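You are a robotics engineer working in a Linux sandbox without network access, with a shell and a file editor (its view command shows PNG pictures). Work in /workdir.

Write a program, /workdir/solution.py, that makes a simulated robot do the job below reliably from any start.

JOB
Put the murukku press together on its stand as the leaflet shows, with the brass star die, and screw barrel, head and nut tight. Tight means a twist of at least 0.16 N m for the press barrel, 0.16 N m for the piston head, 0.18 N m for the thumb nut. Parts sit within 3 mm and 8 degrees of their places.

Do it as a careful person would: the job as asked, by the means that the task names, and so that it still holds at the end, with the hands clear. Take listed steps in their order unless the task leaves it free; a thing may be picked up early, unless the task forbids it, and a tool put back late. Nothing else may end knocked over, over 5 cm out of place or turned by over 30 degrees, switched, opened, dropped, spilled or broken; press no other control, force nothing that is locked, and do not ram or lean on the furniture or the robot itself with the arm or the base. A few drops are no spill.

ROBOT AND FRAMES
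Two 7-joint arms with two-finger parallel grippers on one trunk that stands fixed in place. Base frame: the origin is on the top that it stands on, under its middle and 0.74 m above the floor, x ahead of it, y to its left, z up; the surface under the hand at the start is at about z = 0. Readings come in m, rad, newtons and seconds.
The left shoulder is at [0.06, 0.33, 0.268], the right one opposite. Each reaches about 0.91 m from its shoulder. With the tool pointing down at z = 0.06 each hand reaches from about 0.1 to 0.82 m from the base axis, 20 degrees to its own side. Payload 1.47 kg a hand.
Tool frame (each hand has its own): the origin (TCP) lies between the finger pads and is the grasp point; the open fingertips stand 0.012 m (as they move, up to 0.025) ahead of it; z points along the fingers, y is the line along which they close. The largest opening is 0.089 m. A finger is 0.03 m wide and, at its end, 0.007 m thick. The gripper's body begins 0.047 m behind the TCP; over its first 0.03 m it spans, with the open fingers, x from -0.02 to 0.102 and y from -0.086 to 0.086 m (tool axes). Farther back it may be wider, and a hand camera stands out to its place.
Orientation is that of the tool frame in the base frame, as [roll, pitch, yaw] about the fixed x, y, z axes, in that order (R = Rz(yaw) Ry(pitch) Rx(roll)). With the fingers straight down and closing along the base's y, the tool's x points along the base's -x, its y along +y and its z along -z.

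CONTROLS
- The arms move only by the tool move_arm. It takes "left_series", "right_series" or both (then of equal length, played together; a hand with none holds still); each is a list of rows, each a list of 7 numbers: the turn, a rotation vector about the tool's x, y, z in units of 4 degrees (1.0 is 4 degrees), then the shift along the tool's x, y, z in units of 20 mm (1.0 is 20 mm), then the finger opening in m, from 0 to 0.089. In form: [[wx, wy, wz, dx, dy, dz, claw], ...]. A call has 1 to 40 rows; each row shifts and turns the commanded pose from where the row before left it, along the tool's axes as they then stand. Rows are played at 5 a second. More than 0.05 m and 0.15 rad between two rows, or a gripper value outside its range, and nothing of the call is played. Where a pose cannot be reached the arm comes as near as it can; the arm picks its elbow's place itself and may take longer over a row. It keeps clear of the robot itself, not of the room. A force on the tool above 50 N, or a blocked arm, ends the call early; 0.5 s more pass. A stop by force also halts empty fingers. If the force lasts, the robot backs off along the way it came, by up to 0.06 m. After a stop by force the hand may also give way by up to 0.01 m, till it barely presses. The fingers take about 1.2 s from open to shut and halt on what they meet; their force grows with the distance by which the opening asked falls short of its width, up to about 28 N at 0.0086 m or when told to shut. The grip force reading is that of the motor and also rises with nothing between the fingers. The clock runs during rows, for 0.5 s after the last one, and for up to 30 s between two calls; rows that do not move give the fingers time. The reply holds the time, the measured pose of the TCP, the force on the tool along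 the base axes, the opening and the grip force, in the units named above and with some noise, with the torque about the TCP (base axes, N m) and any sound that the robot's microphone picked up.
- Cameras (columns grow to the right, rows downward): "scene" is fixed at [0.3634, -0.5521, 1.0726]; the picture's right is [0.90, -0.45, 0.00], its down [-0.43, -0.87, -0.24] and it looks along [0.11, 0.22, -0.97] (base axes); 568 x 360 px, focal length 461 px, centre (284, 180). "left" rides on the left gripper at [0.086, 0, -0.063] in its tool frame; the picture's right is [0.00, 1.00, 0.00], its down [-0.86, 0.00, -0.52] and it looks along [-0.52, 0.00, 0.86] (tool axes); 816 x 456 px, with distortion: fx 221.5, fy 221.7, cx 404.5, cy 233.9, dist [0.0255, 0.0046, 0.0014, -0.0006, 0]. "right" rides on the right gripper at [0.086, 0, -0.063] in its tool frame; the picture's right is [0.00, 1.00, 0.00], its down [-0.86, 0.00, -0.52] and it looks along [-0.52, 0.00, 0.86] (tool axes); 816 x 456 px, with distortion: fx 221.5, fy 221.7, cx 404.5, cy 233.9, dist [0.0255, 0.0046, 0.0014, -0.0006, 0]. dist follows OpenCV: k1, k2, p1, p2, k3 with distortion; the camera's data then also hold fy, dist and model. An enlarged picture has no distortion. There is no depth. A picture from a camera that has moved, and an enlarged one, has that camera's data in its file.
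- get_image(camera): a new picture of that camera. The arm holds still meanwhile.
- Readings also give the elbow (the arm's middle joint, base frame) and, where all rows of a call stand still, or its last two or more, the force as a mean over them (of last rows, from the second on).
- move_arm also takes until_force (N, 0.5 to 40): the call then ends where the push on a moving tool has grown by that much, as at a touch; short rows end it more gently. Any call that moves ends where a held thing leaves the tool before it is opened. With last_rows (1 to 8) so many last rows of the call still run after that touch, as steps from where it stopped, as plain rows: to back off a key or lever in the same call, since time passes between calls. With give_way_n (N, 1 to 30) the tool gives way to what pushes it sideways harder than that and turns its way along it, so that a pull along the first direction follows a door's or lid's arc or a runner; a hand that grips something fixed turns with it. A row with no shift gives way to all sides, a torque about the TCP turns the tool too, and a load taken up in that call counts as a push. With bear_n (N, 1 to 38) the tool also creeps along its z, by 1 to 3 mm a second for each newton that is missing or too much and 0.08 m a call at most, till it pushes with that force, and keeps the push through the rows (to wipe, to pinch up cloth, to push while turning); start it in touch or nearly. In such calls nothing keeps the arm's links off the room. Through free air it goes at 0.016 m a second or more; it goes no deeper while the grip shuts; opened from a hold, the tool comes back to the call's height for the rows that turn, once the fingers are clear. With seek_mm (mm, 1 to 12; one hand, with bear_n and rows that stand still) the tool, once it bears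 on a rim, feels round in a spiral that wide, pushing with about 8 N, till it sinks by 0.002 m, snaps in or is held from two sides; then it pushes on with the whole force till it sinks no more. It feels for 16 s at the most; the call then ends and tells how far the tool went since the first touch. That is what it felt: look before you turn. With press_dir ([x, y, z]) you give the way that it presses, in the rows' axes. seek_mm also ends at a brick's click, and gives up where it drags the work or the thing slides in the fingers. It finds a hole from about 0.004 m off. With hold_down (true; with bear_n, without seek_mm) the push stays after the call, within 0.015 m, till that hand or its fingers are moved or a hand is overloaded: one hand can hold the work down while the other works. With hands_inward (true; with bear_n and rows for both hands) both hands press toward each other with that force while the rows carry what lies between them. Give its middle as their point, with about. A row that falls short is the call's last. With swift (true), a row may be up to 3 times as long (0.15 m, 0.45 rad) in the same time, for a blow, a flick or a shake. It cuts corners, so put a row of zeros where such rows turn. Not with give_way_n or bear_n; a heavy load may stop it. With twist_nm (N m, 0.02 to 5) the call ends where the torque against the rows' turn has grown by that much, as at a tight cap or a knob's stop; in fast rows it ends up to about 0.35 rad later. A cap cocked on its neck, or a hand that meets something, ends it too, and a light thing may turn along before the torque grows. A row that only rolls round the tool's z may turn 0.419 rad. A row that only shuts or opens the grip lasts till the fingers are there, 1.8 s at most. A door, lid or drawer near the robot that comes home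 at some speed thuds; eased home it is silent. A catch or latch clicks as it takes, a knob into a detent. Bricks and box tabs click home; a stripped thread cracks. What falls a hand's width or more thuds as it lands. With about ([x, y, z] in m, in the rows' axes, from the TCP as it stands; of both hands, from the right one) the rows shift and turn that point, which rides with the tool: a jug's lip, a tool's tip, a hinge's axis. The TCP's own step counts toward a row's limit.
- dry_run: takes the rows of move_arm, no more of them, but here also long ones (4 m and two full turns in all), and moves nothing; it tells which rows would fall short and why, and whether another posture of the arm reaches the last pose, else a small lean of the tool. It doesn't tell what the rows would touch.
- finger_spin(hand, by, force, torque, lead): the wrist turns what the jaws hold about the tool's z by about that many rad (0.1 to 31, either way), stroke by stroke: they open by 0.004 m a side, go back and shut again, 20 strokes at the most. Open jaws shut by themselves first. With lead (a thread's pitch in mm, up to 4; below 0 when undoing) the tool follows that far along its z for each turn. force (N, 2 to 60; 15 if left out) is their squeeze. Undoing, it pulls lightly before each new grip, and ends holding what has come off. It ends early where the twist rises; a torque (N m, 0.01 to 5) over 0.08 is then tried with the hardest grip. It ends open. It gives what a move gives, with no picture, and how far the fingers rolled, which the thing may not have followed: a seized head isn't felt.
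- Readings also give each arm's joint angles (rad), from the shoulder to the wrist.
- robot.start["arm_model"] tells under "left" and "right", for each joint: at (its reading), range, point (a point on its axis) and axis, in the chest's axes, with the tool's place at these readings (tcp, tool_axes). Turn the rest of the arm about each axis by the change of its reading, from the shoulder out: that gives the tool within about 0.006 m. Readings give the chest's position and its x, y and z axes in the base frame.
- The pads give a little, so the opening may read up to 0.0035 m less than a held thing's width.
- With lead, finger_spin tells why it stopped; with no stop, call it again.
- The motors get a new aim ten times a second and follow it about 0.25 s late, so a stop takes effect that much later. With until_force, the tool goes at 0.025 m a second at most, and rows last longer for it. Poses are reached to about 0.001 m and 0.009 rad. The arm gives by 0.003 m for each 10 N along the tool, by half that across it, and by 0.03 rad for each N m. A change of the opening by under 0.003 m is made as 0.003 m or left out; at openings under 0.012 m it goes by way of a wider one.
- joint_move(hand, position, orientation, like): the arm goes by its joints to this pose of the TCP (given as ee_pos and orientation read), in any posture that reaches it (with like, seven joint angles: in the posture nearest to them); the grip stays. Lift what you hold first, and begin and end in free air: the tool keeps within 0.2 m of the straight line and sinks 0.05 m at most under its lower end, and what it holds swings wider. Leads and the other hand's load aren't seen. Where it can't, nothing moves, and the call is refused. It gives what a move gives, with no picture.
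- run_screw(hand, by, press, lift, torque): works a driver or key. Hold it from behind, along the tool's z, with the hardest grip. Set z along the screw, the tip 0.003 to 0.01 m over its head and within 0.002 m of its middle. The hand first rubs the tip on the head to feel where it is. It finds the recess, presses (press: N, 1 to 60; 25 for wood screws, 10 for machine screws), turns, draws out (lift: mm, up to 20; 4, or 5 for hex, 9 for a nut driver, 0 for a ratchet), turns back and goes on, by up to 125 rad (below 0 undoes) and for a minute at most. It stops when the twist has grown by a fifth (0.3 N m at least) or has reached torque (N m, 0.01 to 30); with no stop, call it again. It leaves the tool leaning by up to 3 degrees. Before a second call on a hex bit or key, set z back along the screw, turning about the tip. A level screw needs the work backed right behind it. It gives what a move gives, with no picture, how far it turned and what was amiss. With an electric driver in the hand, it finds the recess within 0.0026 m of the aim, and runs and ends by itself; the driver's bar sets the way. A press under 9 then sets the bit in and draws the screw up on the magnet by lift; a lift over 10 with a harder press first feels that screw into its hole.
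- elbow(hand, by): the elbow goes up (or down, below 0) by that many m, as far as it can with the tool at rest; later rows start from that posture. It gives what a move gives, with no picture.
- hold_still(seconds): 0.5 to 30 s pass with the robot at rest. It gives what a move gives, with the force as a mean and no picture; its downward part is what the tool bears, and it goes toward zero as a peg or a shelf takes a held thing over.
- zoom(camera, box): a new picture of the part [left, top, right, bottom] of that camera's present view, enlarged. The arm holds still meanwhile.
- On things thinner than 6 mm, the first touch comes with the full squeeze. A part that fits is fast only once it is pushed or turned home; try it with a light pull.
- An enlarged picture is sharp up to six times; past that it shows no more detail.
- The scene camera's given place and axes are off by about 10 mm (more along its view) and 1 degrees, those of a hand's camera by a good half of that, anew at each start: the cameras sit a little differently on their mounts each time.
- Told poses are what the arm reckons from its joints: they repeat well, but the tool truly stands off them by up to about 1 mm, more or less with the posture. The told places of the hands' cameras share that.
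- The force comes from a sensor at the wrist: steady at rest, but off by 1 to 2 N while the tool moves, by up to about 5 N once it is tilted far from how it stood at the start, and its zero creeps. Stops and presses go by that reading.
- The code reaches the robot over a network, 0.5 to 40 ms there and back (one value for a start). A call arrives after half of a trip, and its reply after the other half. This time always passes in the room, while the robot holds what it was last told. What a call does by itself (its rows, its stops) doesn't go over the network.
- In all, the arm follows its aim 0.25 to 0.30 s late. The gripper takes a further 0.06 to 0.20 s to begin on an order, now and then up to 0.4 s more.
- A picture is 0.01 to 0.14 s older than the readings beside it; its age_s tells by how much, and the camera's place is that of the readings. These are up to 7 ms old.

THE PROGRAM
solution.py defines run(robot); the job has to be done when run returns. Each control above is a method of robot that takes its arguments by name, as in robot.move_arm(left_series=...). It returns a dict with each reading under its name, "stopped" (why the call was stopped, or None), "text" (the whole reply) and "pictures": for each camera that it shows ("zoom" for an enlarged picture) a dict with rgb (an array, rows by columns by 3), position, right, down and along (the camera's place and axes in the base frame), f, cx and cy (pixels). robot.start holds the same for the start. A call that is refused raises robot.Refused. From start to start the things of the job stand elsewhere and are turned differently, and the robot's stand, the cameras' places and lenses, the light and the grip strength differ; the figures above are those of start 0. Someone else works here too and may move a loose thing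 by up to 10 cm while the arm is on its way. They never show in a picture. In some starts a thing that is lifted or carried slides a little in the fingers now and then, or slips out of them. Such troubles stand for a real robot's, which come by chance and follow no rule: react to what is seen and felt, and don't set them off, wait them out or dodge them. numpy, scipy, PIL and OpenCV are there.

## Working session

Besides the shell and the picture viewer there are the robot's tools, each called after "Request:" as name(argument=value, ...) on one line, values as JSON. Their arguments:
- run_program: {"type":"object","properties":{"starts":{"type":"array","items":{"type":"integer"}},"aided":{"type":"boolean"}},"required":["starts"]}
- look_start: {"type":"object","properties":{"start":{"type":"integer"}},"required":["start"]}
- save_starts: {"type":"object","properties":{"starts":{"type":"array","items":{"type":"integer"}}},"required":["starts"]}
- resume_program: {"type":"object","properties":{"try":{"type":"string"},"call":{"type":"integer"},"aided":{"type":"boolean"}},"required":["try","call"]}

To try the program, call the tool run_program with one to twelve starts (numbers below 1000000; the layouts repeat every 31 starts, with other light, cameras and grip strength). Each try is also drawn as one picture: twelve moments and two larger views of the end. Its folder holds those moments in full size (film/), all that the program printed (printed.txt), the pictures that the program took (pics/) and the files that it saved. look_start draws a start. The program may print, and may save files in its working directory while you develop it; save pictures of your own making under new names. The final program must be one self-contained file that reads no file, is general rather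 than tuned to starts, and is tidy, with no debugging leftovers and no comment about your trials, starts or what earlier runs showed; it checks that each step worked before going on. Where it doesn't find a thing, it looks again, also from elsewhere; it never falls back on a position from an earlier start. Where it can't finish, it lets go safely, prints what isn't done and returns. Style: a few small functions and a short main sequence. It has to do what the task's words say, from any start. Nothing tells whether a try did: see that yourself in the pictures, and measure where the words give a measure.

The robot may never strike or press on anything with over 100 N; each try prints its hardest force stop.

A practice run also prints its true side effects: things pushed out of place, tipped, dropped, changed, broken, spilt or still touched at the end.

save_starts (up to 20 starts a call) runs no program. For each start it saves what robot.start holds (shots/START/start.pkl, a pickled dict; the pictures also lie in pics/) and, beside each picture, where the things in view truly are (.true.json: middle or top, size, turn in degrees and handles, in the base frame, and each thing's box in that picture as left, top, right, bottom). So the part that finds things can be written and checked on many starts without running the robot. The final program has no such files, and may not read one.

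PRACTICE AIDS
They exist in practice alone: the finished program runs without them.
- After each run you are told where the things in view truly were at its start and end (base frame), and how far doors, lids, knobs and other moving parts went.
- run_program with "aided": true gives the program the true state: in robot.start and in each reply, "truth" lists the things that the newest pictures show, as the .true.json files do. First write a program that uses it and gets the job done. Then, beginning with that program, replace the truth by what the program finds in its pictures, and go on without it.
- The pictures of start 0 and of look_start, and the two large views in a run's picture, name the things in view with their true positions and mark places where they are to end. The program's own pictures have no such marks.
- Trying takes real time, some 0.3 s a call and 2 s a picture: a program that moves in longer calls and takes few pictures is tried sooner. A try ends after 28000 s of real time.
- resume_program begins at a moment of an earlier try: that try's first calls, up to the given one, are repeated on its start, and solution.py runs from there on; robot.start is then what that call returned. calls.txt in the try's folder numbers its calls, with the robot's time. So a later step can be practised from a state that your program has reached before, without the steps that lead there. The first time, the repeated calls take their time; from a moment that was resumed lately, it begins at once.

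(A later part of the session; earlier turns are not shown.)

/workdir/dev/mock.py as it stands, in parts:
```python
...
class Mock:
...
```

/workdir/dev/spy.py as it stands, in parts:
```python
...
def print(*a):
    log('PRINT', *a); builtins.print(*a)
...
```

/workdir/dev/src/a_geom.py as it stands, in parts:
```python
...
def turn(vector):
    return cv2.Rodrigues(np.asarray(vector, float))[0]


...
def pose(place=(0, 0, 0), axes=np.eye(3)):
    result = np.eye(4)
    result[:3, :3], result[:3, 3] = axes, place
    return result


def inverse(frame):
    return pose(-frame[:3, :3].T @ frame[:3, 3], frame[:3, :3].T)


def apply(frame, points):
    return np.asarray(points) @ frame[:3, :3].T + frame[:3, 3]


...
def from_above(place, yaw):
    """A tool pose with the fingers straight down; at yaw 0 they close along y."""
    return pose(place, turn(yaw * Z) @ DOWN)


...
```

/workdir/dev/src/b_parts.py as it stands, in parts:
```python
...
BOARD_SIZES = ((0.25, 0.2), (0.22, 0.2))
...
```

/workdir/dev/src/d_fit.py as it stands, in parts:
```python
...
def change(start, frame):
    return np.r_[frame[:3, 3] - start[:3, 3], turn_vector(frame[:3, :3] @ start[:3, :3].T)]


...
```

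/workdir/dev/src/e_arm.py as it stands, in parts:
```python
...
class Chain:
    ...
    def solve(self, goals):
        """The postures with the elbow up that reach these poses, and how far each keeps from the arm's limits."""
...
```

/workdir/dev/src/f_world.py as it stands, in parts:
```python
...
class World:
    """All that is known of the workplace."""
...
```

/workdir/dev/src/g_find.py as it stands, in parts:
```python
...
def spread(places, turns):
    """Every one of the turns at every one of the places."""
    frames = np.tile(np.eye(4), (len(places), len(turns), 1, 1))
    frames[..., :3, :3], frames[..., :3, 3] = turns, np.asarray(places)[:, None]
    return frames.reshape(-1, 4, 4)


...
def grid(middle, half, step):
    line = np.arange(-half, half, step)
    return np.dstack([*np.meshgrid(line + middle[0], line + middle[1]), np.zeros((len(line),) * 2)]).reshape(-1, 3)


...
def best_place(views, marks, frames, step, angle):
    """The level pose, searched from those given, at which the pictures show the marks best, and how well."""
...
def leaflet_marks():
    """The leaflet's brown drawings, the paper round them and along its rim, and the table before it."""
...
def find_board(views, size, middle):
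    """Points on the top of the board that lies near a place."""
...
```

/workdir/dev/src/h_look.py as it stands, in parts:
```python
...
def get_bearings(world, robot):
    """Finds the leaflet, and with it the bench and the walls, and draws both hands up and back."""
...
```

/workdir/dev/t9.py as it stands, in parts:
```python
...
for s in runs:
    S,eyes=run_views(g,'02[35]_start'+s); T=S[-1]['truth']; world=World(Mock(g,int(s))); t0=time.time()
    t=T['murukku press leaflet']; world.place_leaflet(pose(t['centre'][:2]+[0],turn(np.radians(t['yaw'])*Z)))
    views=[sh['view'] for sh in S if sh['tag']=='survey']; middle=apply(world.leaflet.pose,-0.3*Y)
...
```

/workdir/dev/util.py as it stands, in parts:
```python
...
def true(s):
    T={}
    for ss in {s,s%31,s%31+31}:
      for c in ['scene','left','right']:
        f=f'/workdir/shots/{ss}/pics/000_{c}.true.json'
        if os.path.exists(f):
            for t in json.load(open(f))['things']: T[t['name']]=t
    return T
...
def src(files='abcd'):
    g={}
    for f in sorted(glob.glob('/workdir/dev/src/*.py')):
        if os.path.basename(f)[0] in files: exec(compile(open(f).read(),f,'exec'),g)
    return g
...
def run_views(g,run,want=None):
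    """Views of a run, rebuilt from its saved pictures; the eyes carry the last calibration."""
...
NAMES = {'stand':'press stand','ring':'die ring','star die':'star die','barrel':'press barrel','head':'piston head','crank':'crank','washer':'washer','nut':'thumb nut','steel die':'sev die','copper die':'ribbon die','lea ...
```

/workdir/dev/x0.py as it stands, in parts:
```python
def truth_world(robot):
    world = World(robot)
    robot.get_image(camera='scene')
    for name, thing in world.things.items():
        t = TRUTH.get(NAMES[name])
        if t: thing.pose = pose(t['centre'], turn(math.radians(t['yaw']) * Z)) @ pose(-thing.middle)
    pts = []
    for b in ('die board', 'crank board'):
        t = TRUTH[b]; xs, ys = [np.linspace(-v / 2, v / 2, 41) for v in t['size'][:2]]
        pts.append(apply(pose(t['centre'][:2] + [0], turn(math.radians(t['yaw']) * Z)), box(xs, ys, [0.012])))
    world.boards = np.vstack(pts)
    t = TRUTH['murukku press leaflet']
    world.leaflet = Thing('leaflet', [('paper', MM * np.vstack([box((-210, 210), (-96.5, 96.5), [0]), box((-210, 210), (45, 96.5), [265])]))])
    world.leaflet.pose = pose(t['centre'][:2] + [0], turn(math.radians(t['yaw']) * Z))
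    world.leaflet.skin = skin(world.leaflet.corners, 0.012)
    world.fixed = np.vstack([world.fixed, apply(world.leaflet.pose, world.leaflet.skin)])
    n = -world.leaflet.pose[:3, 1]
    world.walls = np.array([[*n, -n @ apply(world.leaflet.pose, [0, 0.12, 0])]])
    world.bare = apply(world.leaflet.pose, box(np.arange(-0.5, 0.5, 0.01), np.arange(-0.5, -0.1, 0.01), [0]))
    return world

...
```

```bash
cd /workdir; python - <<'E'
import sys; sys.path.insert(0,'dev')
from util import *
for s in range(31):
    T=true(s); o='%2d'%s
    for k in ('stand','ring','star die','barrel','head','crank','washer','nut'):
        t=T.get(NAMES[k])
        o+=' |%s '%k[:2]+('%.2f,%.2f,%.0f t%.0f'%(t['centre'][0],t['centre'][1],1000*t['foot_top_z'][0],t['tilt']) if t else '?')
    print(o)
E
```

```text
 0 |st 0.47,-0.21,0 t0 |ri 0.36,-0.04,12 t0 |st 0.23,-0.07,21 t0 |ba 0.22,0.06,12 t90 |he 0.62,-0.28,-6 t93 |cr 0.74,-0.37,12 t0 |wa 0.69,-0.49,21 t0 |nu 0.84,-0.46,0 t0
 1 |st 0.34,0.24,0 t0 |ri 0.61,0.24,12 t0 |st 0.58,0.34,21 t0 |ba 0.72,0.26,0 t78 |he 0.21,-0.10,4 t84 |cr 0.18,0.00,12 t0 |wa 0.13,-0.09,21 t0 |nu 0.12,-0.16,-5 t60
 2 |st 0.17,-0.04,0 t0 |ri 0.33,0.30,12 t0 |st 0.24,0.35,21 t0 |ba 0.35,0.43,12 t90 |he 0.37,-0.27,4 t84 |cr 0.24,-0.27,12 t0 |wa 0.26,-0.34,21 t0 |nu 0.31,-0.18,12 t0
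 3 |st 0.33,0.22,0 t0 |ri 0.46,0.60,0 t18 |st 0.32,0.47,21 t0 |ba 0.39,0.48,12 t90 |he 0.35,-0.18,-12 t74 |cr 0.32,-0.07,12 t0 |wa 0.24,-0.11,21 t0 |nu 0.32,-0.27,0 t0
 4 |st 0.19,0.01,0 t0 |ri 0.30,0.22,12 t0 |st 0.22,0.34,21 t0 |ba 0.30,0.42,12 t90 |he 0.32,-0.30,4 t84 |cr 0.24,-0.20,12 t0 |wa 0.24,-0.34,21 t0 |nu 0.31,-0.40,-6 t33
 5 |st 0.28,-0.09,0 t0 |ri 0.41,0.21,12 t0 |st 0.26,0.24,21 t0 |ba 0.34,0.35,12 t90 |he 0.26,-0.29,4 t84 |cr 0.34,-0.44,12 t0 |wa 0.21,-0.43,21 t0 |nu 0.32,-0.53,0 t0
 6 |st 0.48,-0.23,0 t0 |ri 0.32,-0.03,12 t0 |st 0.21,-0.05,21 t0 |ba 0.28,0.08,12 t90 |he 0.70,-0.41,4 t84 |cr 0.64,-0.31,-1 t88 |wa 0.68,-0.52,21 t0 |nu 0.60,-0.43,12 t0
 7 |st 0.42,-0.29,0 t0 |ri 0.37,-0.07,12 t0 |st 0.21,-0.08,21 t0 |ba 0.21,0.06,12 t90 |he 0.73,-0.41,4 t84 |cr 0.59,-0.46,12 t0 |wa 0.66,-0.53,21 t0 |nu 0.77,-0.59,0 t0
 8 |st 0.43,-0.34,0 t0 |ri 0.20,0.05,12 t0 |st 0.19,-0.11,21 t0 |ba 0.38,-0.14,0 t101 |he 0.65,-0.41,4 t84 |cr 0.83,-0.52,0 t11 |wa 0.70,-0.56,21 t0 |nu 0.64,-0.49,12 t0
 9 |st 0.25,-0.07,0 t0 |ri 0.39,0.26,12 t0 |st 0.27,0.33,21 t0 |ba 0.39,0.40,12 t90 |he 0.35,-0.26,4 t84 |cr 0.28,-0.24,12 t0 |wa 0.27,-0.35,21 t0 |nu 0.33,-0.48,0 t0
10 |st 0.30,-0.10,0 t0 |ri 0.41,0.27,12 t0 |st 0.27,0.30,21 t0 |ba 0.40,0.38,12 t90 |he 0.41,-0.32,0 t84 |cr 0.43,-0.48,0 t11 |wa 0.29,-0.41,21 t0 |nu 0.40,-0.24,12 t0
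11 |st 0.33,0.18,0 t0 |ri 0.55,0.24,-5 t21 |st 0.54,0.40,21 t0 |ba 0.66,0.37,12 t90 |he 0.36,0.11,-18 t83 |cr 0.16,0.07,12 t0 |wa 0.09,-0.07,21 t0 |nu 0.10,-0.18,0 t0
12 |st 0.41,-0.10,0 t0 |ri 0.52,0.24,-4 t20 |st 0.35,0.26,21 t0 |ba 0.46,0.35,12 t90 |he 0.45,-0.32,4 t84 |cr 0.35,-0.29,12 t0 |wa 0.35,-0.45,21 t0 |nu 0.41,-0.47,12 t0
13 |st 0.20,-0.04,0 t0 |ri 0.28,0.22,12 t0 |st 0.21,0.22,21 t0 |ba 0.39,0.21,-8 t100 |he 0.35,-0.13,-13 t84 |cr 0.18,-0.24,12 t0 |wa ? |nu 0.28,-0.42,12 t0
14 |st 0.20,-0.05,0 t0 |ri 0.28,0.20,-5 t21 |st 0.19,0.33,21 t0 |ba 0.30,0.41,12 t90 |he 0.36,-0.23,-8 t74 |cr 0.37,-0.40,12 t0 |wa 0.23,-0.36,21 t0 |nu 0.29,-0.43,0 t0
15 |st 0.18,-0.03,0 t0 |ri 0.31,0.32,12 t0 |st 0.23,0.32,21 t0 |ba 0.37,0.41,12 t90 |he 0.40,-0.27,0 t84 |cr 0.22,-0.22,12 t0 |wa 0.25,-0.34,21 t0 |nu 0.28,-0.39,12 t0
16 |st 0.18,-0.02,0 t0 |ri 0.32,0.18,-5 t25 |st 0.21,0.29,21 t0 |ba 0.33,0.37,12 t90 |he 0.25,-0.11,-12 t84 |cr 0.34,-0.31,12 t0 |wa 0.26,-0.37,21 t0 |nu 0.35,-0.42,0 t0
17 |st 0.33,0.23,0 t0 |ri 0.35,0.38,12 t0 |st 0.25,0.47,21 t0 |ba 0.35,0.56,12 t90 |he 0.28,-0.09,-13 t74 |cr 0.36,-0.29,0 t0 |wa 0.30,-0.21,21 t0 |nu 0.37,-0.15,12 t0
18 |st 0.30,0.21,0 t0 |ri 0.46,0.48,12 t0 |st 0.31,0.47,21 t0 |ba 0.43,0.57,12 t90 |he 0.44,-0.03,-8 t74 |cr 0.30,-0.05,12 t0 |wa 0.30,-0.19,21 t0 |nu 0.37,-0.24,12 t0
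19 |st 0.48,-0.34,0 t0 |ri 0.36,-0.13,12 t0 |st 0.22,-0.14,21 t0 |ba 0.25,-0.02,12 t90 |he 0.84,-0.49,-2 t93 |cr 0.56,-0.47,12 t0 |wa 0.70,-0.54,21 t0 |nu 0.71,-0.46,12 t0
20 |st 0.31,0.12,0 t0 |ri 0.52,0.34,12 t0 |st 0.52,0.42,21 t0 |ba 0.63,0.34,12 t90 |he 0.26,-0.07,4 t84 |cr 0.13,-0.08,12 t0 |wa 0.08,-0.07,21 t0 |nu 0.13,-0.18,12 t0
21 |st 0.41,-0.23,0 t0 |ri 0.31,-0.05,12 t0 |st 0.17,-0.01,21 t0 |ba 0.27,0.10,12 t90 |he 0.53,-0.37,4 t84 |cr 0.73,-0.48,12 t0 |wa 0.63,-0.49,21 t0 |nu 0.69,-0.38,12 t0
22 |st 0.19,-0.03,0 t0 |ri 0.35,0.27,12 t0 |st 0.21,0.28,21 t0 |ba 0.29,0.38,12 t90 |he 0.33,-0.22,-6 t93 |cr ? |wa ? |nu 0.19,-0.32,12 t0
23 |st 0.17,-0.02,0 t0 |ri 0.31,0.27,12 t0 |st 0.23,0.31,21 t0 |ba 0.35,0.43,8 t90 |he 0.33,-0.30,4 t84 |cr 0.25,-0.22,12 t0 |wa 0.24,-0.34,21 t0 |nu 0.32,-0.40,-7 t47
24 |st 0.40,0.20,0 t0 |ri 0.45,0.41,-3 t21 |st 0.36,0.54,21 t0 |ba 0.51,0.59,12 t90 |he 0.41,-0.20,-2 t93 |cr 0.34,-0.20,0 t12 |wa 0.32,-0.13,21 t0 |nu 0.38,-0.12,12 t0
25 |st 0.19,-0.04,0 t0 |ri 0.31,0.23,12 t0 |st 0.25,0.35,21 t0 |ba 0.36,0.42,12 t90 |he 0.38,-0.28,-8 t74 |cr 0.24,-0.17,-1 t27 |wa 0.24,-0.34,21 t0 |nu 0.32,-0.38,12 t0
26 |st 0.41,-0.20,0 t0 |ri 0.37,-0.07,12 t0 |st 0.22,-0.05,21 t0 |ba 0.34,0.02,12 t90 |he 0.67,-0.39,4 t84 |cr 0.76,-0.47,12 t0 |wa 0.67,-0.51,21 t0 |nu 0.62,-0.32,-5 t59
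27 |st 0.45,-0.18,0 t0 |ri 0.32,0.04,12 t0 |st 0.23,-0.03,21 t0 |ba 0.24,0.10,12 t90 |he 0.74,-0.34,4 t84 |cr 0.59,-0.40,12 t0 |wa 0.70,-0.50,21 t0 |nu 0.77,-0.47,12 t0
28 |st 0.42,-0.15,0 t0 |ri 0.30,0.00,12 t0 |st 0.15,0.04,21 t0 |ba 0.27,0.12,12 t90 |he 0.59,-0.25,4 t84 |cr 0.74,-0.43,0 t0 |wa 0.64,-0.41,21 t0 |nu 0.65,-0.33,12 t0
29 |st 0.48,-0.25,0 t0 |ri 0.40,-0.02,-1 t22 |st 0.23,0.00,21 t0 |ba 0.30,0.14,12 t90 |he 0.71,-0.38,4 t84 |cr 0.66,-0.31,12 t0 |wa 0.71,-0.48,21 t0 |nu 0.82,-0.40,12 t0
30 |st 0.46,-0.22,0 t0 |ri 0.36,0.09,12 t0 |st 0.24,-0.00,21 t0 |ba 0.29,0.15,12 t90 |he 0.67,-0.33,4 t84 |cr 0.60,-0.38,12 t0 |wa 0.66,-0.46,21 t0 |nu 0.77,-0.42,12 t0
```

```bash
cd /workdir; cat > dev/t12.py <<'E'
from mock import *
g=src('abcdefgh'); globals().update({k:v for k,v in g.items() if not k.startswith('__')})
w=World(Mock(g,0)); ch=w.arms[1].chain; print(ch.limits.T)
for z in (0.02,0.04,0.11,0.2):
    rs=np.arange(0.10,0.8,0.02); F=np.array([from_above(ch.shoulder*(1,1,0)+r*X+z*Z,np.pi) for r in rs]); q,room=ch.solve(F)
    print(z,' '.join('%.2f:%.2f'%(r,m) for r,m in zip(rs,room) if r<.25 or r>.65)); print(q[[1,2,3,4]].round(2))
for s in range(31):
    T=true(s); o='%2d'%s
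    for k in ('stand','star die','washer','ring','nut','crank'):
        t=T.get(NAMES[k])
        if t: o+=' |%s %.2f %.2f'%(k[:4],*[np.linalg.norm((t['centre']-a.chain.shoulder)[:2]) for a in w.arms])
    print(o)
E
python dev/t12.py
```

```text
[[-3.0543 -2.0246 -3.0543 -0.0524 -3.0543 -1.6581 -3.0543]
 [ 3.0543  2.0595  3.0543  3.1591  3.0543  3.1067  3.0543]]
0.02 0.10:-1.00 0.12:-1.00 0.14:-0.27 0.16:-0.18 0.18:-0.11 0.20:-0.03 0.22:0.03 0.24:0.10 0.66:1.16 0.68:0.92 0.70:0.52 0.72:0.12 0.74:-1.00 0.76:-1.00 0.78:-1.00
[[ 0.   -1.76 -0.    3.54 -0.    1.38  0.  ]
 [ 0.   -1.09 -0.    3.43 -0.    0.8   0.  ]
 [ 0.   -0.75 -0.    3.34 -0.    0.55  0.  ]
 [ 0.   -0.56 -0.    3.26 -0.    0.44  0.  ]]
0.04 0.10:-1.00 0.12:-1.00 0.14:-0.26 0.16:-0.17 0.18:-0.10 0.20:-0.03 0.22:0.04 0.24:0.11 0.66:1.19 0.68:0.91 0.70:0.52 0.72:0.12 0.74:-1.00 0.76:-1.00 0.78:-1.00
[[ 0.   -2.14 -0.    3.54 -0.    1.76  0.  ]
 [ 0.   -1.33 -0.    3.42 -0.    1.05  0.  ]
 [ 0.   -0.96 -0.    3.33 -0.    0.77  0.  ]
 [ 0.   -0.74 -0.    3.26 -0.    0.62  0.  ]]
0.11 0.10:-0.15 0.12:-0.12 0.14:-0.09 0.16:-0.04 0.18:0.01 0.20:0.06 0.22:0.12 0.24:0.18 0.66:1.19 0.68:0.79 0.70:0.39 0.72:0.02 0.74:-1.00 0.76:-1.00 0.78:-1.00
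[[ 0.   -1.72  0.    3.28 -0.    1.58  0.  ]
 [ 0.   -1.48 -0.    3.24 -0.    1.38  0.  ]
 [ 0.   -1.27 -0.    3.2  -0.    1.21  0.  ]
 [ 0.   -1.08 -0.    3.15 -0.    1.07  0.  ]]
0.2 0.10:0.16 0.12:0.17 0.14:0.19 0.16:0.21 0.18:0.25 0.20:0.28 0.22:0.32 0.24:0.37 0.66:0.79 0.68:0.40 0.70:0.02 0.72:-1.00 0.74:-1.00 0.76:-1.00 0.78:-1.00
[[ 0.   -1.51  0.    2.99 -0.    1.67  0.  ]
 [ 0.   -1.39  0.    2.97 -0.    1.56  0.  ]
 [ 0.   -1.27 -0.    2.94 -0.    1.47  0.  ]
 [ 0.   -1.16 -0.    2.91 -0.    1.38  0.  ]]
 0 |stan 0.68 0.43 |star 0.44 0.31 |wash 1.04 0.65 |ring 0.48 0.42 |nut 1.12 0.80 |cran 0.97 0.68
 1 |stan 0.30 0.63 |star 0.52 0.85 |wash 0.42 0.25 |ring 0.56 0.79 |nut 0.50 0.18 |cran 0.35 0.35
 2 |stan 0.39 0.31 |star 0.18 0.70 |wash 0.70 0.20 |ring 0.27 0.69 |nut 0.57 0.29 |cran 0.62 0.19
 3 |stan 0.29 0.61 |star 0.29 0.84 |wash 0.48 0.29 |ring 0.48 1.01 |nut 0.66 0.26 |cran 0.47 0.37
 4 |stan 0.34 0.37 |star 0.16 0.69 |wash 0.69 0.18 |ring 0.27 0.60 |nut 0.77 0.26 |cran 0.56 0.23
 5 |stan 0.47 0.33 |star 0.22 0.60 |wash 0.78 0.18 |ring 0.37 0.65 |nut 0.90 0.32 |cran 0.82 0.30
 6 |stan 0.70 0.44 |star 0.41 0.32 |wash 1.05 0.65 |ring 0.44 0.40 |nut 0.93 0.55 |cran 0.87 0.58
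 7 |stan 0.72 0.37 |star 0.44 0.29 |wash 1.05 0.63 |ring 0.51 0.41 |nut 1.16 0.76 |cran 0.96 0.55
 8 |stan 0.76 0.37 |star 0.46 0.26 |wash 1.10 0.68 |ring 0.32 0.40 |nut 1.00 0.60 |cran 1.15 0.80
 9 |stan 0.44 0.32 |star 0.21 0.69 |wash 0.71 0.21 |ring 0.34 0.68 |nut 0.85 0.30 |cran 0.61 0.23
10 |stan 0.49 0.33 |star 0.21 0.66 |wash 0.78 0.25 |ring 0.35 0.69 |nut 0.66 0.35 |cran 0.89 0.40
11 |stan 0.31 0.58 |star 0.49 0.88 |wash 0.40 0.26 |ring 0.50 0.75 |nut 0.51 0.15 |cran 0.28 0.41
12 |stan 0.56 0.42 |star 0.30 0.66 |wash 0.83 0.32 |ring 0.46 0.73 |nut 0.88 0.38 |cran 0.69 0.30
13 |stan 0.40 0.32 |star 0.19 0.57 |ring 0.25 0.60 |nut 0.78 0.24 |cran 0.58 0.15
14 |stan 0.40 0.32 |star 0.13 0.67 |wash 0.71 0.17 |ring 0.26 0.58 |nut 0.80 0.25 |cran 0.79 0.31
15 |stan 0.38 0.32 |star 0.17 0.68 |wash 0.70 0.19 |ring 0.25 0.69 |nut 0.75 0.23 |cran 0.57 0.19
16 |stan 0.37 0.33 |star 0.15 0.64 |wash 0.73 0.20 |ring 0.30 0.57 |nut 0.81 0.30 |cran 0.70 0.28
17 |stan 0.28 0.62 |star 0.24 0.83 |wash 0.59 0.27 |ring 0.29 0.77 |nut 0.58 0.36 |cran 0.69 0.30
18 |stan 0.26 0.59 |star 0.29 0.84 |wash 0.57 0.28 |ring 0.43 0.91 |nut 0.65 0.32 |cran 0.45 0.37
19 |stan 0.79 0.42 |star 0.50 0.25 |wash 1.08 0.68 |ring 0.55 0.36 |nut 1.03 0.67 |cran 0.95 0.53
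20 |stan 0.33 0.52 |star 0.47 0.88 |wash 0.40 0.26 |ring 0.46 0.81 |nut 0.52 0.16 |cran 0.42 0.26
21 |stan 0.66 0.36 |star 0.36 0.34 |wash 1.00 0.59 |ring 0.45 0.38 |nut 0.95 0.63 |cran 1.05 0.68
22 |stan 0.38 0.33 |star 0.16 0.62 |ring 0.30 0.67 |nut 0.66 0.13
23 |stan 0.37 0.33 |star 0.17 0.66 |wash 0.70 0.18 |ring 0.26 0.65 |nut 0.77 0.26 |cran 0.58 0.22
24 |stan 0.36 0.63 |star 0.37 0.92 |wash 0.53 0.33 |ring 0.40 0.83 |nut 0.55 0.38 |cran 0.60 0.31
25 |stan 0.40 0.31 |star 0.19 0.71 |wash 0.69 0.18 |ring 0.27 0.61 |nut 0.75 0.26 |cran 0.53 0.24
26 |stan 0.63 0.37 |star 0.41 0.32 |wash 1.03 0.63 |ring 0.51 0.40 |nut 0.86 0.56 |cran 1.06 0.71
27 |stan 0.64 0.42 |star 0.40 0.34 |wash 1.05 0.66 |ring 0.39 0.45 |nut 1.07 0.72 |cran 0.90 0.54
28 |stan 0.60 0.40 |star 0.31 0.38 |wash 0.94 0.58 |ring 0.40 0.41 |nut 0.88 0.59 |cran 1.02 0.69
29 |stan 0.71 0.43 |star 0.37 0.37 |wash 1.04 0.67 |ring 0.49 0.46 |nut 1.05 0.77 |cran 0.88 0.60
30 |stan 0.68 0.42 |star 0.38 0.38 |wash 0.99 0.61 |ring 0.39 0.51 |nut 1.03 0.71 |cran 0.89 0.54
```

```bash
cd /workdir; for r in 012 013 014; do echo == $r; grep -n -e bear_n runs/${r}_*/log.txt | head -4 | cut -c1-420; done; grep -l bear_n runs/*/log.txt; grep -h -e 'left the' -e 'leaves' -e 'slip' runs/00[5-8]*/log.txt | cut -c1-500 | head -5
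```

```text
== 012
== 013
== 014
runs/019_start28/log.txt
  [left 8 rows 1.2s] t=11.5 p=[0.3474 0.2996 0.0722] f=[0.1 0.3 0.1] tq=[-0.02  0.01 -0.01] w=0.0048 stop=stopped in row 6 (left hand): the held thing left the tool; the commanded pose is now the measured one
  [left 13 rows 1.4s] t=35.5 p=[0.3022 0.3339 0.0719] f=[-0.1  0.4  0.4] tq=[-0.06 -0.02  0.  ] w=0.0405 stop=stopped in row 8 (left hand): the held thing left the tool; the comman
```

```bash
cd /workdir; grep -h twist_nm runs/01[4-9]*/log.txt runs/02[0-2]*/log.txt | sed 's/ q=\[[^]]*\]//' | cut -c1-520 | awk 'NR%4==1' | head -12; cat runs/019_start28/printed.txt | tail -5 | cut -c1-300; grep -h 'dry ' runs/025_start{11,16}/log.txt | cut -c1-330 | awk 'NR%9==1' | head
```

```text
  #36 move_a r {'n': 40, 'bear_n': 4, 'twist_nm': 0.06} t=557 p=[ 0.4157 -0.1484  0.1705] tilt=0.1 yaw=120 f=[ 0.5  0.4 -0.9] tq=[-0.03  0.1  -0.01] w=0.0189 g=28 stopped in row 31 (right hand): the torque grew by the amount asked; the commanded pose is now the measured one
  #21 dry left left hand would fall short: row 6, 7 (row 6: the arm would meet the other arm; short by 0.007 m and 0.017 rad; no clear posture reaches the last pose from here; it does with the tool turned by [-0.506, 0.14, 0.0] rad about the base axes)
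  #30 dry left left hand would fall short: row 6, 7 (row 6: the arm would meet the other arm; short by 0.03 m and 0.07 rad; no clear posture reaches the last pose from here)
  #94 dry left left hand would fall short: row 9, 10, 11, 12, 13, 14, 15 (row 9: the arm would meet the other arm; short by 0.003 m and 0.244 rad; another posture of the arm reaches the last pose)
  #103 dry left left hand would fall short: row 14 (row 14: the arm would meet the other arm; short by 0.198 m and 0.0 rad; another posture of the arm reaches the last pose)
  #106 dry left left hand would fall short: row 1, 2, 3, 4, 5, 6, 7, 8, 9, 10, 11, 12, 13, 14, 15 (row 1: the arm is stretched; short by 0.012 m and 0.0 rad; another posture of the arm reaches the last pose)
  #115 dry left left hand would fall short: row 1, 2, 3, 4, 5, 6, 7, 8, 9, 10, 11, 12, 13, 14 (row 1: the arm is stretched; short by 0.015 m and 0.0 rad; another posture of the arm reaches the last pose)
  #124 dry left left hand would fall short: row 1, 2, 3, 4, 5, 6, 7, 8, 9, 10, 11, 12, 13, 14, 15 (row 1: the arm is stretched; short by 0.067 m and 0.0 rad; another posture of the arm reaches the last pose)
  #133 dry left left hand would fall short: row 1, 2, 3, 4, 5, 6, 7, 8, 9, 10, 11, 12, 13, 14, 15 (row 1: the arm is stretched; short by 0.121 m and 0.0 rad; another posture of the arm reaches the last pose)
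  #142 dry left left hand would fall short: row 1, 2, 3, 4, 5, 6, 7, 8, 9, 10, 11, 12, 13, 14, 15, 16 (row 1: the arm is stretched; short by 0.012 m and 0.0 rad; another posture of the arm reaches the last pose)
  #151 dry left left hand would fall short: row 1, 2, 3, 4, 5, 6, 7, 8, 9, 10, 11 (row 1: the arm is stretched; short by 0.065 m and 0.0 rad; another posture of the arm reaches the last pose)
```

```bash
cd /workdir; cat > dev/t13.py <<'E'
from mock import *
import time
g=src('abcdefgh'); globals().update({k:v for k,v in g.items() if not k.startswith('__')})
for s in sys.argv[1:]:
    S,eyes=run_views(g,'02[35]_start'+s,lambda sh:sh['tag']=='survey'); T=S[-1]['truth']; robot=Mock(g,int(s)); world=World(robot); get_bearings(world,robot); t0=time.time()
    views=[sh['view'] for sh in S if sh['tag']=='survey']
    t=T['murukku press leaflet']; true_=pose(t['centre'][:2]+[0],turn(np.radians(t['yaw'])*Z))
    f,sc=best_place(views,leaflet_marks(),spread(grid(world.leaflet.pose[:3,3],0.03,0.01),[world.leaflet.pose[:3,:3]]),0.01,3)
    e=lambda f:'%.0f,%.0f,%.1f'%(*(1000*(inverse(true_)@f)[:2,3]),np.degrees(change(true_,f)[5]))
    o='%s leaflet %s -> %s (%.2f)'%(s,e(world.leaflet.pose),e(f),sc)
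    for name,size,u in (('die board',BOARD_SIZES[0],-0.28),('crank board',BOARD_SIZES[1],0.31)):
        P=find_board(views,size,apply(f,(u,-0.24,0))); t=T[name]; B=pose(t['centre'][:2]+[0],turn(np.radians(t['yaw'])*Z))
        L=apply(inverse(B),P); o+=' | %s %s %s at %s'%(name[:3],(1000*(L.min(0)[:2]+np.array(t['size'][:2])/2)).round(0),(1000*(L.max(0)[:2]-np.array(t['size'][:2])/2)).round(0),(inverse(true_)@B)[:2,3].round(2))
    print(o,'%.0fs'%(time.time()-t0),flush=True)
E
python dev/t13.py 0 1 13 3 6 8 11 16 18 20 22 24 25 26 29
```

```text
0 leaflet -2,3,0.5 -> 1,5,-1.7 (0.72) | die [-9.  3.] [-7.  5.] at [-0.28 -0.24] | cra [1. 1.] [1. 1.] at [ 0.3  -0.24] 2s
1 leaflet -12,7,-0.1 -> 1,2,-0.1 (0.72) | die [-0. -0.] [1. 1.] at [-0.29 -0.22] | cra [ 4. -1.] [6. 1.] at [ 0.28 -0.23] 2s
13 leaflet 7,6,2.4 -> -0,3,0.8 (0.58) | die [-2. -5.] [ 2. -1.] at [-0.23 -0.24] | cra [2. 1.] [3. 1.] at [ 0.32 -0.23] 2s
3 leaflet 7,-1,-0.4 -> 7,5,-0.3 (0.70) | die [-3. -2.] [1. 3.] at [-0.25 -0.21] | cra [ 3. -3.] [6. 0.] at [ 0.29 -0.27] 1s
6 leaflet 2,-6,-0.0 -> 5,4,-0.8 (0.71) | die [-3. -4.] [3. 4.] at [-0.23 -0.24] | cra [-2. -0.] [-1.  1.] at [ 0.39 -0.21] 2s
8 leaflet 10,14,-0.5 -> 5,1,-0.6 (0.71) | die [-4.  2.] [-3.  3.] at [-0.25 -0.27] | cra [ 6. -0.] [6. 1.] at [ 0.36 -0.26] 2s
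11 leaflet 7,-0,-1.4 -> 4,3,0.1 (0.70) | die [-4.  1.] [-3.  3.] at [-0.3  -0.26] | cra [7. 2.] [7. 2.] at [ 0.3  -0.22] 2s
16 leaflet 1,4,1.5 -> -0,3,-0.1 (0.71) | die [ 3. -4.] [ 5. -1.] at [-0.28 -0.29] | cra [7. 2.] [8. 2.] at [ 0.32 -0.24] 2s
18 leaflet 1,2,1.5 -> 1,2,0.5 (0.70) | die [-6.  1.] [-4.  4.] at [-0.31 -0.23] | cra [ 7. -5.] [ 9. -2.] at [ 0.3  -0.22] 2s
20 leaflet -3,2,0.4 -> 4,4,-0.1 (0.72) | die [ 2. -1.] [5. 2.] at [-0.27 -0.27] | cra [8. 1.] [9. 2.] at [ 0.3  -0.23] 2s
22 leaflet -4,3,0.4 -> 1,5,-1.2 (0.73) | die [-3. -2.] [4. 7.] at [-0.33 -0.24] | cra [ 6. -1.] [ 7. -0.] at [ 0.27 -0.22] 1s
24 leaflet -2,3,-0.7 -> 3,1,-0.2 (0.71) | die [2. 0.] [2. 1.] at [-0.26 -0.22] | cra [ 3. -1.] [ 3. -1.] at [ 0.35 -0.24] 1s
25 leaflet 4,3,-0.4 -> 1,6,1.1 (0.70) | die [-4.  2.] [-3.  4.] at [-0.32 -0.24] | cra [5. 3.] [7. 5.] at [ 0.31 -0.23] 1s
26 leaflet 4,9,-1.0 -> 5,1,-1.1 (0.69) | die [-3.  1.] [-3.  2.] at [-0.31 -0.24] | cra [ 1. -2.] [3. 1.] at [ 0.27 -0.25] 1s
29 leaflet -6,6,2.2 -> 2,3,0.4 (0.65) | die [-3. -3.] [-2. -2.] at [-0.34 -0.24] | cra [3. 0.] [7. 5.] at [ 0.27 -0.23] 1s
```

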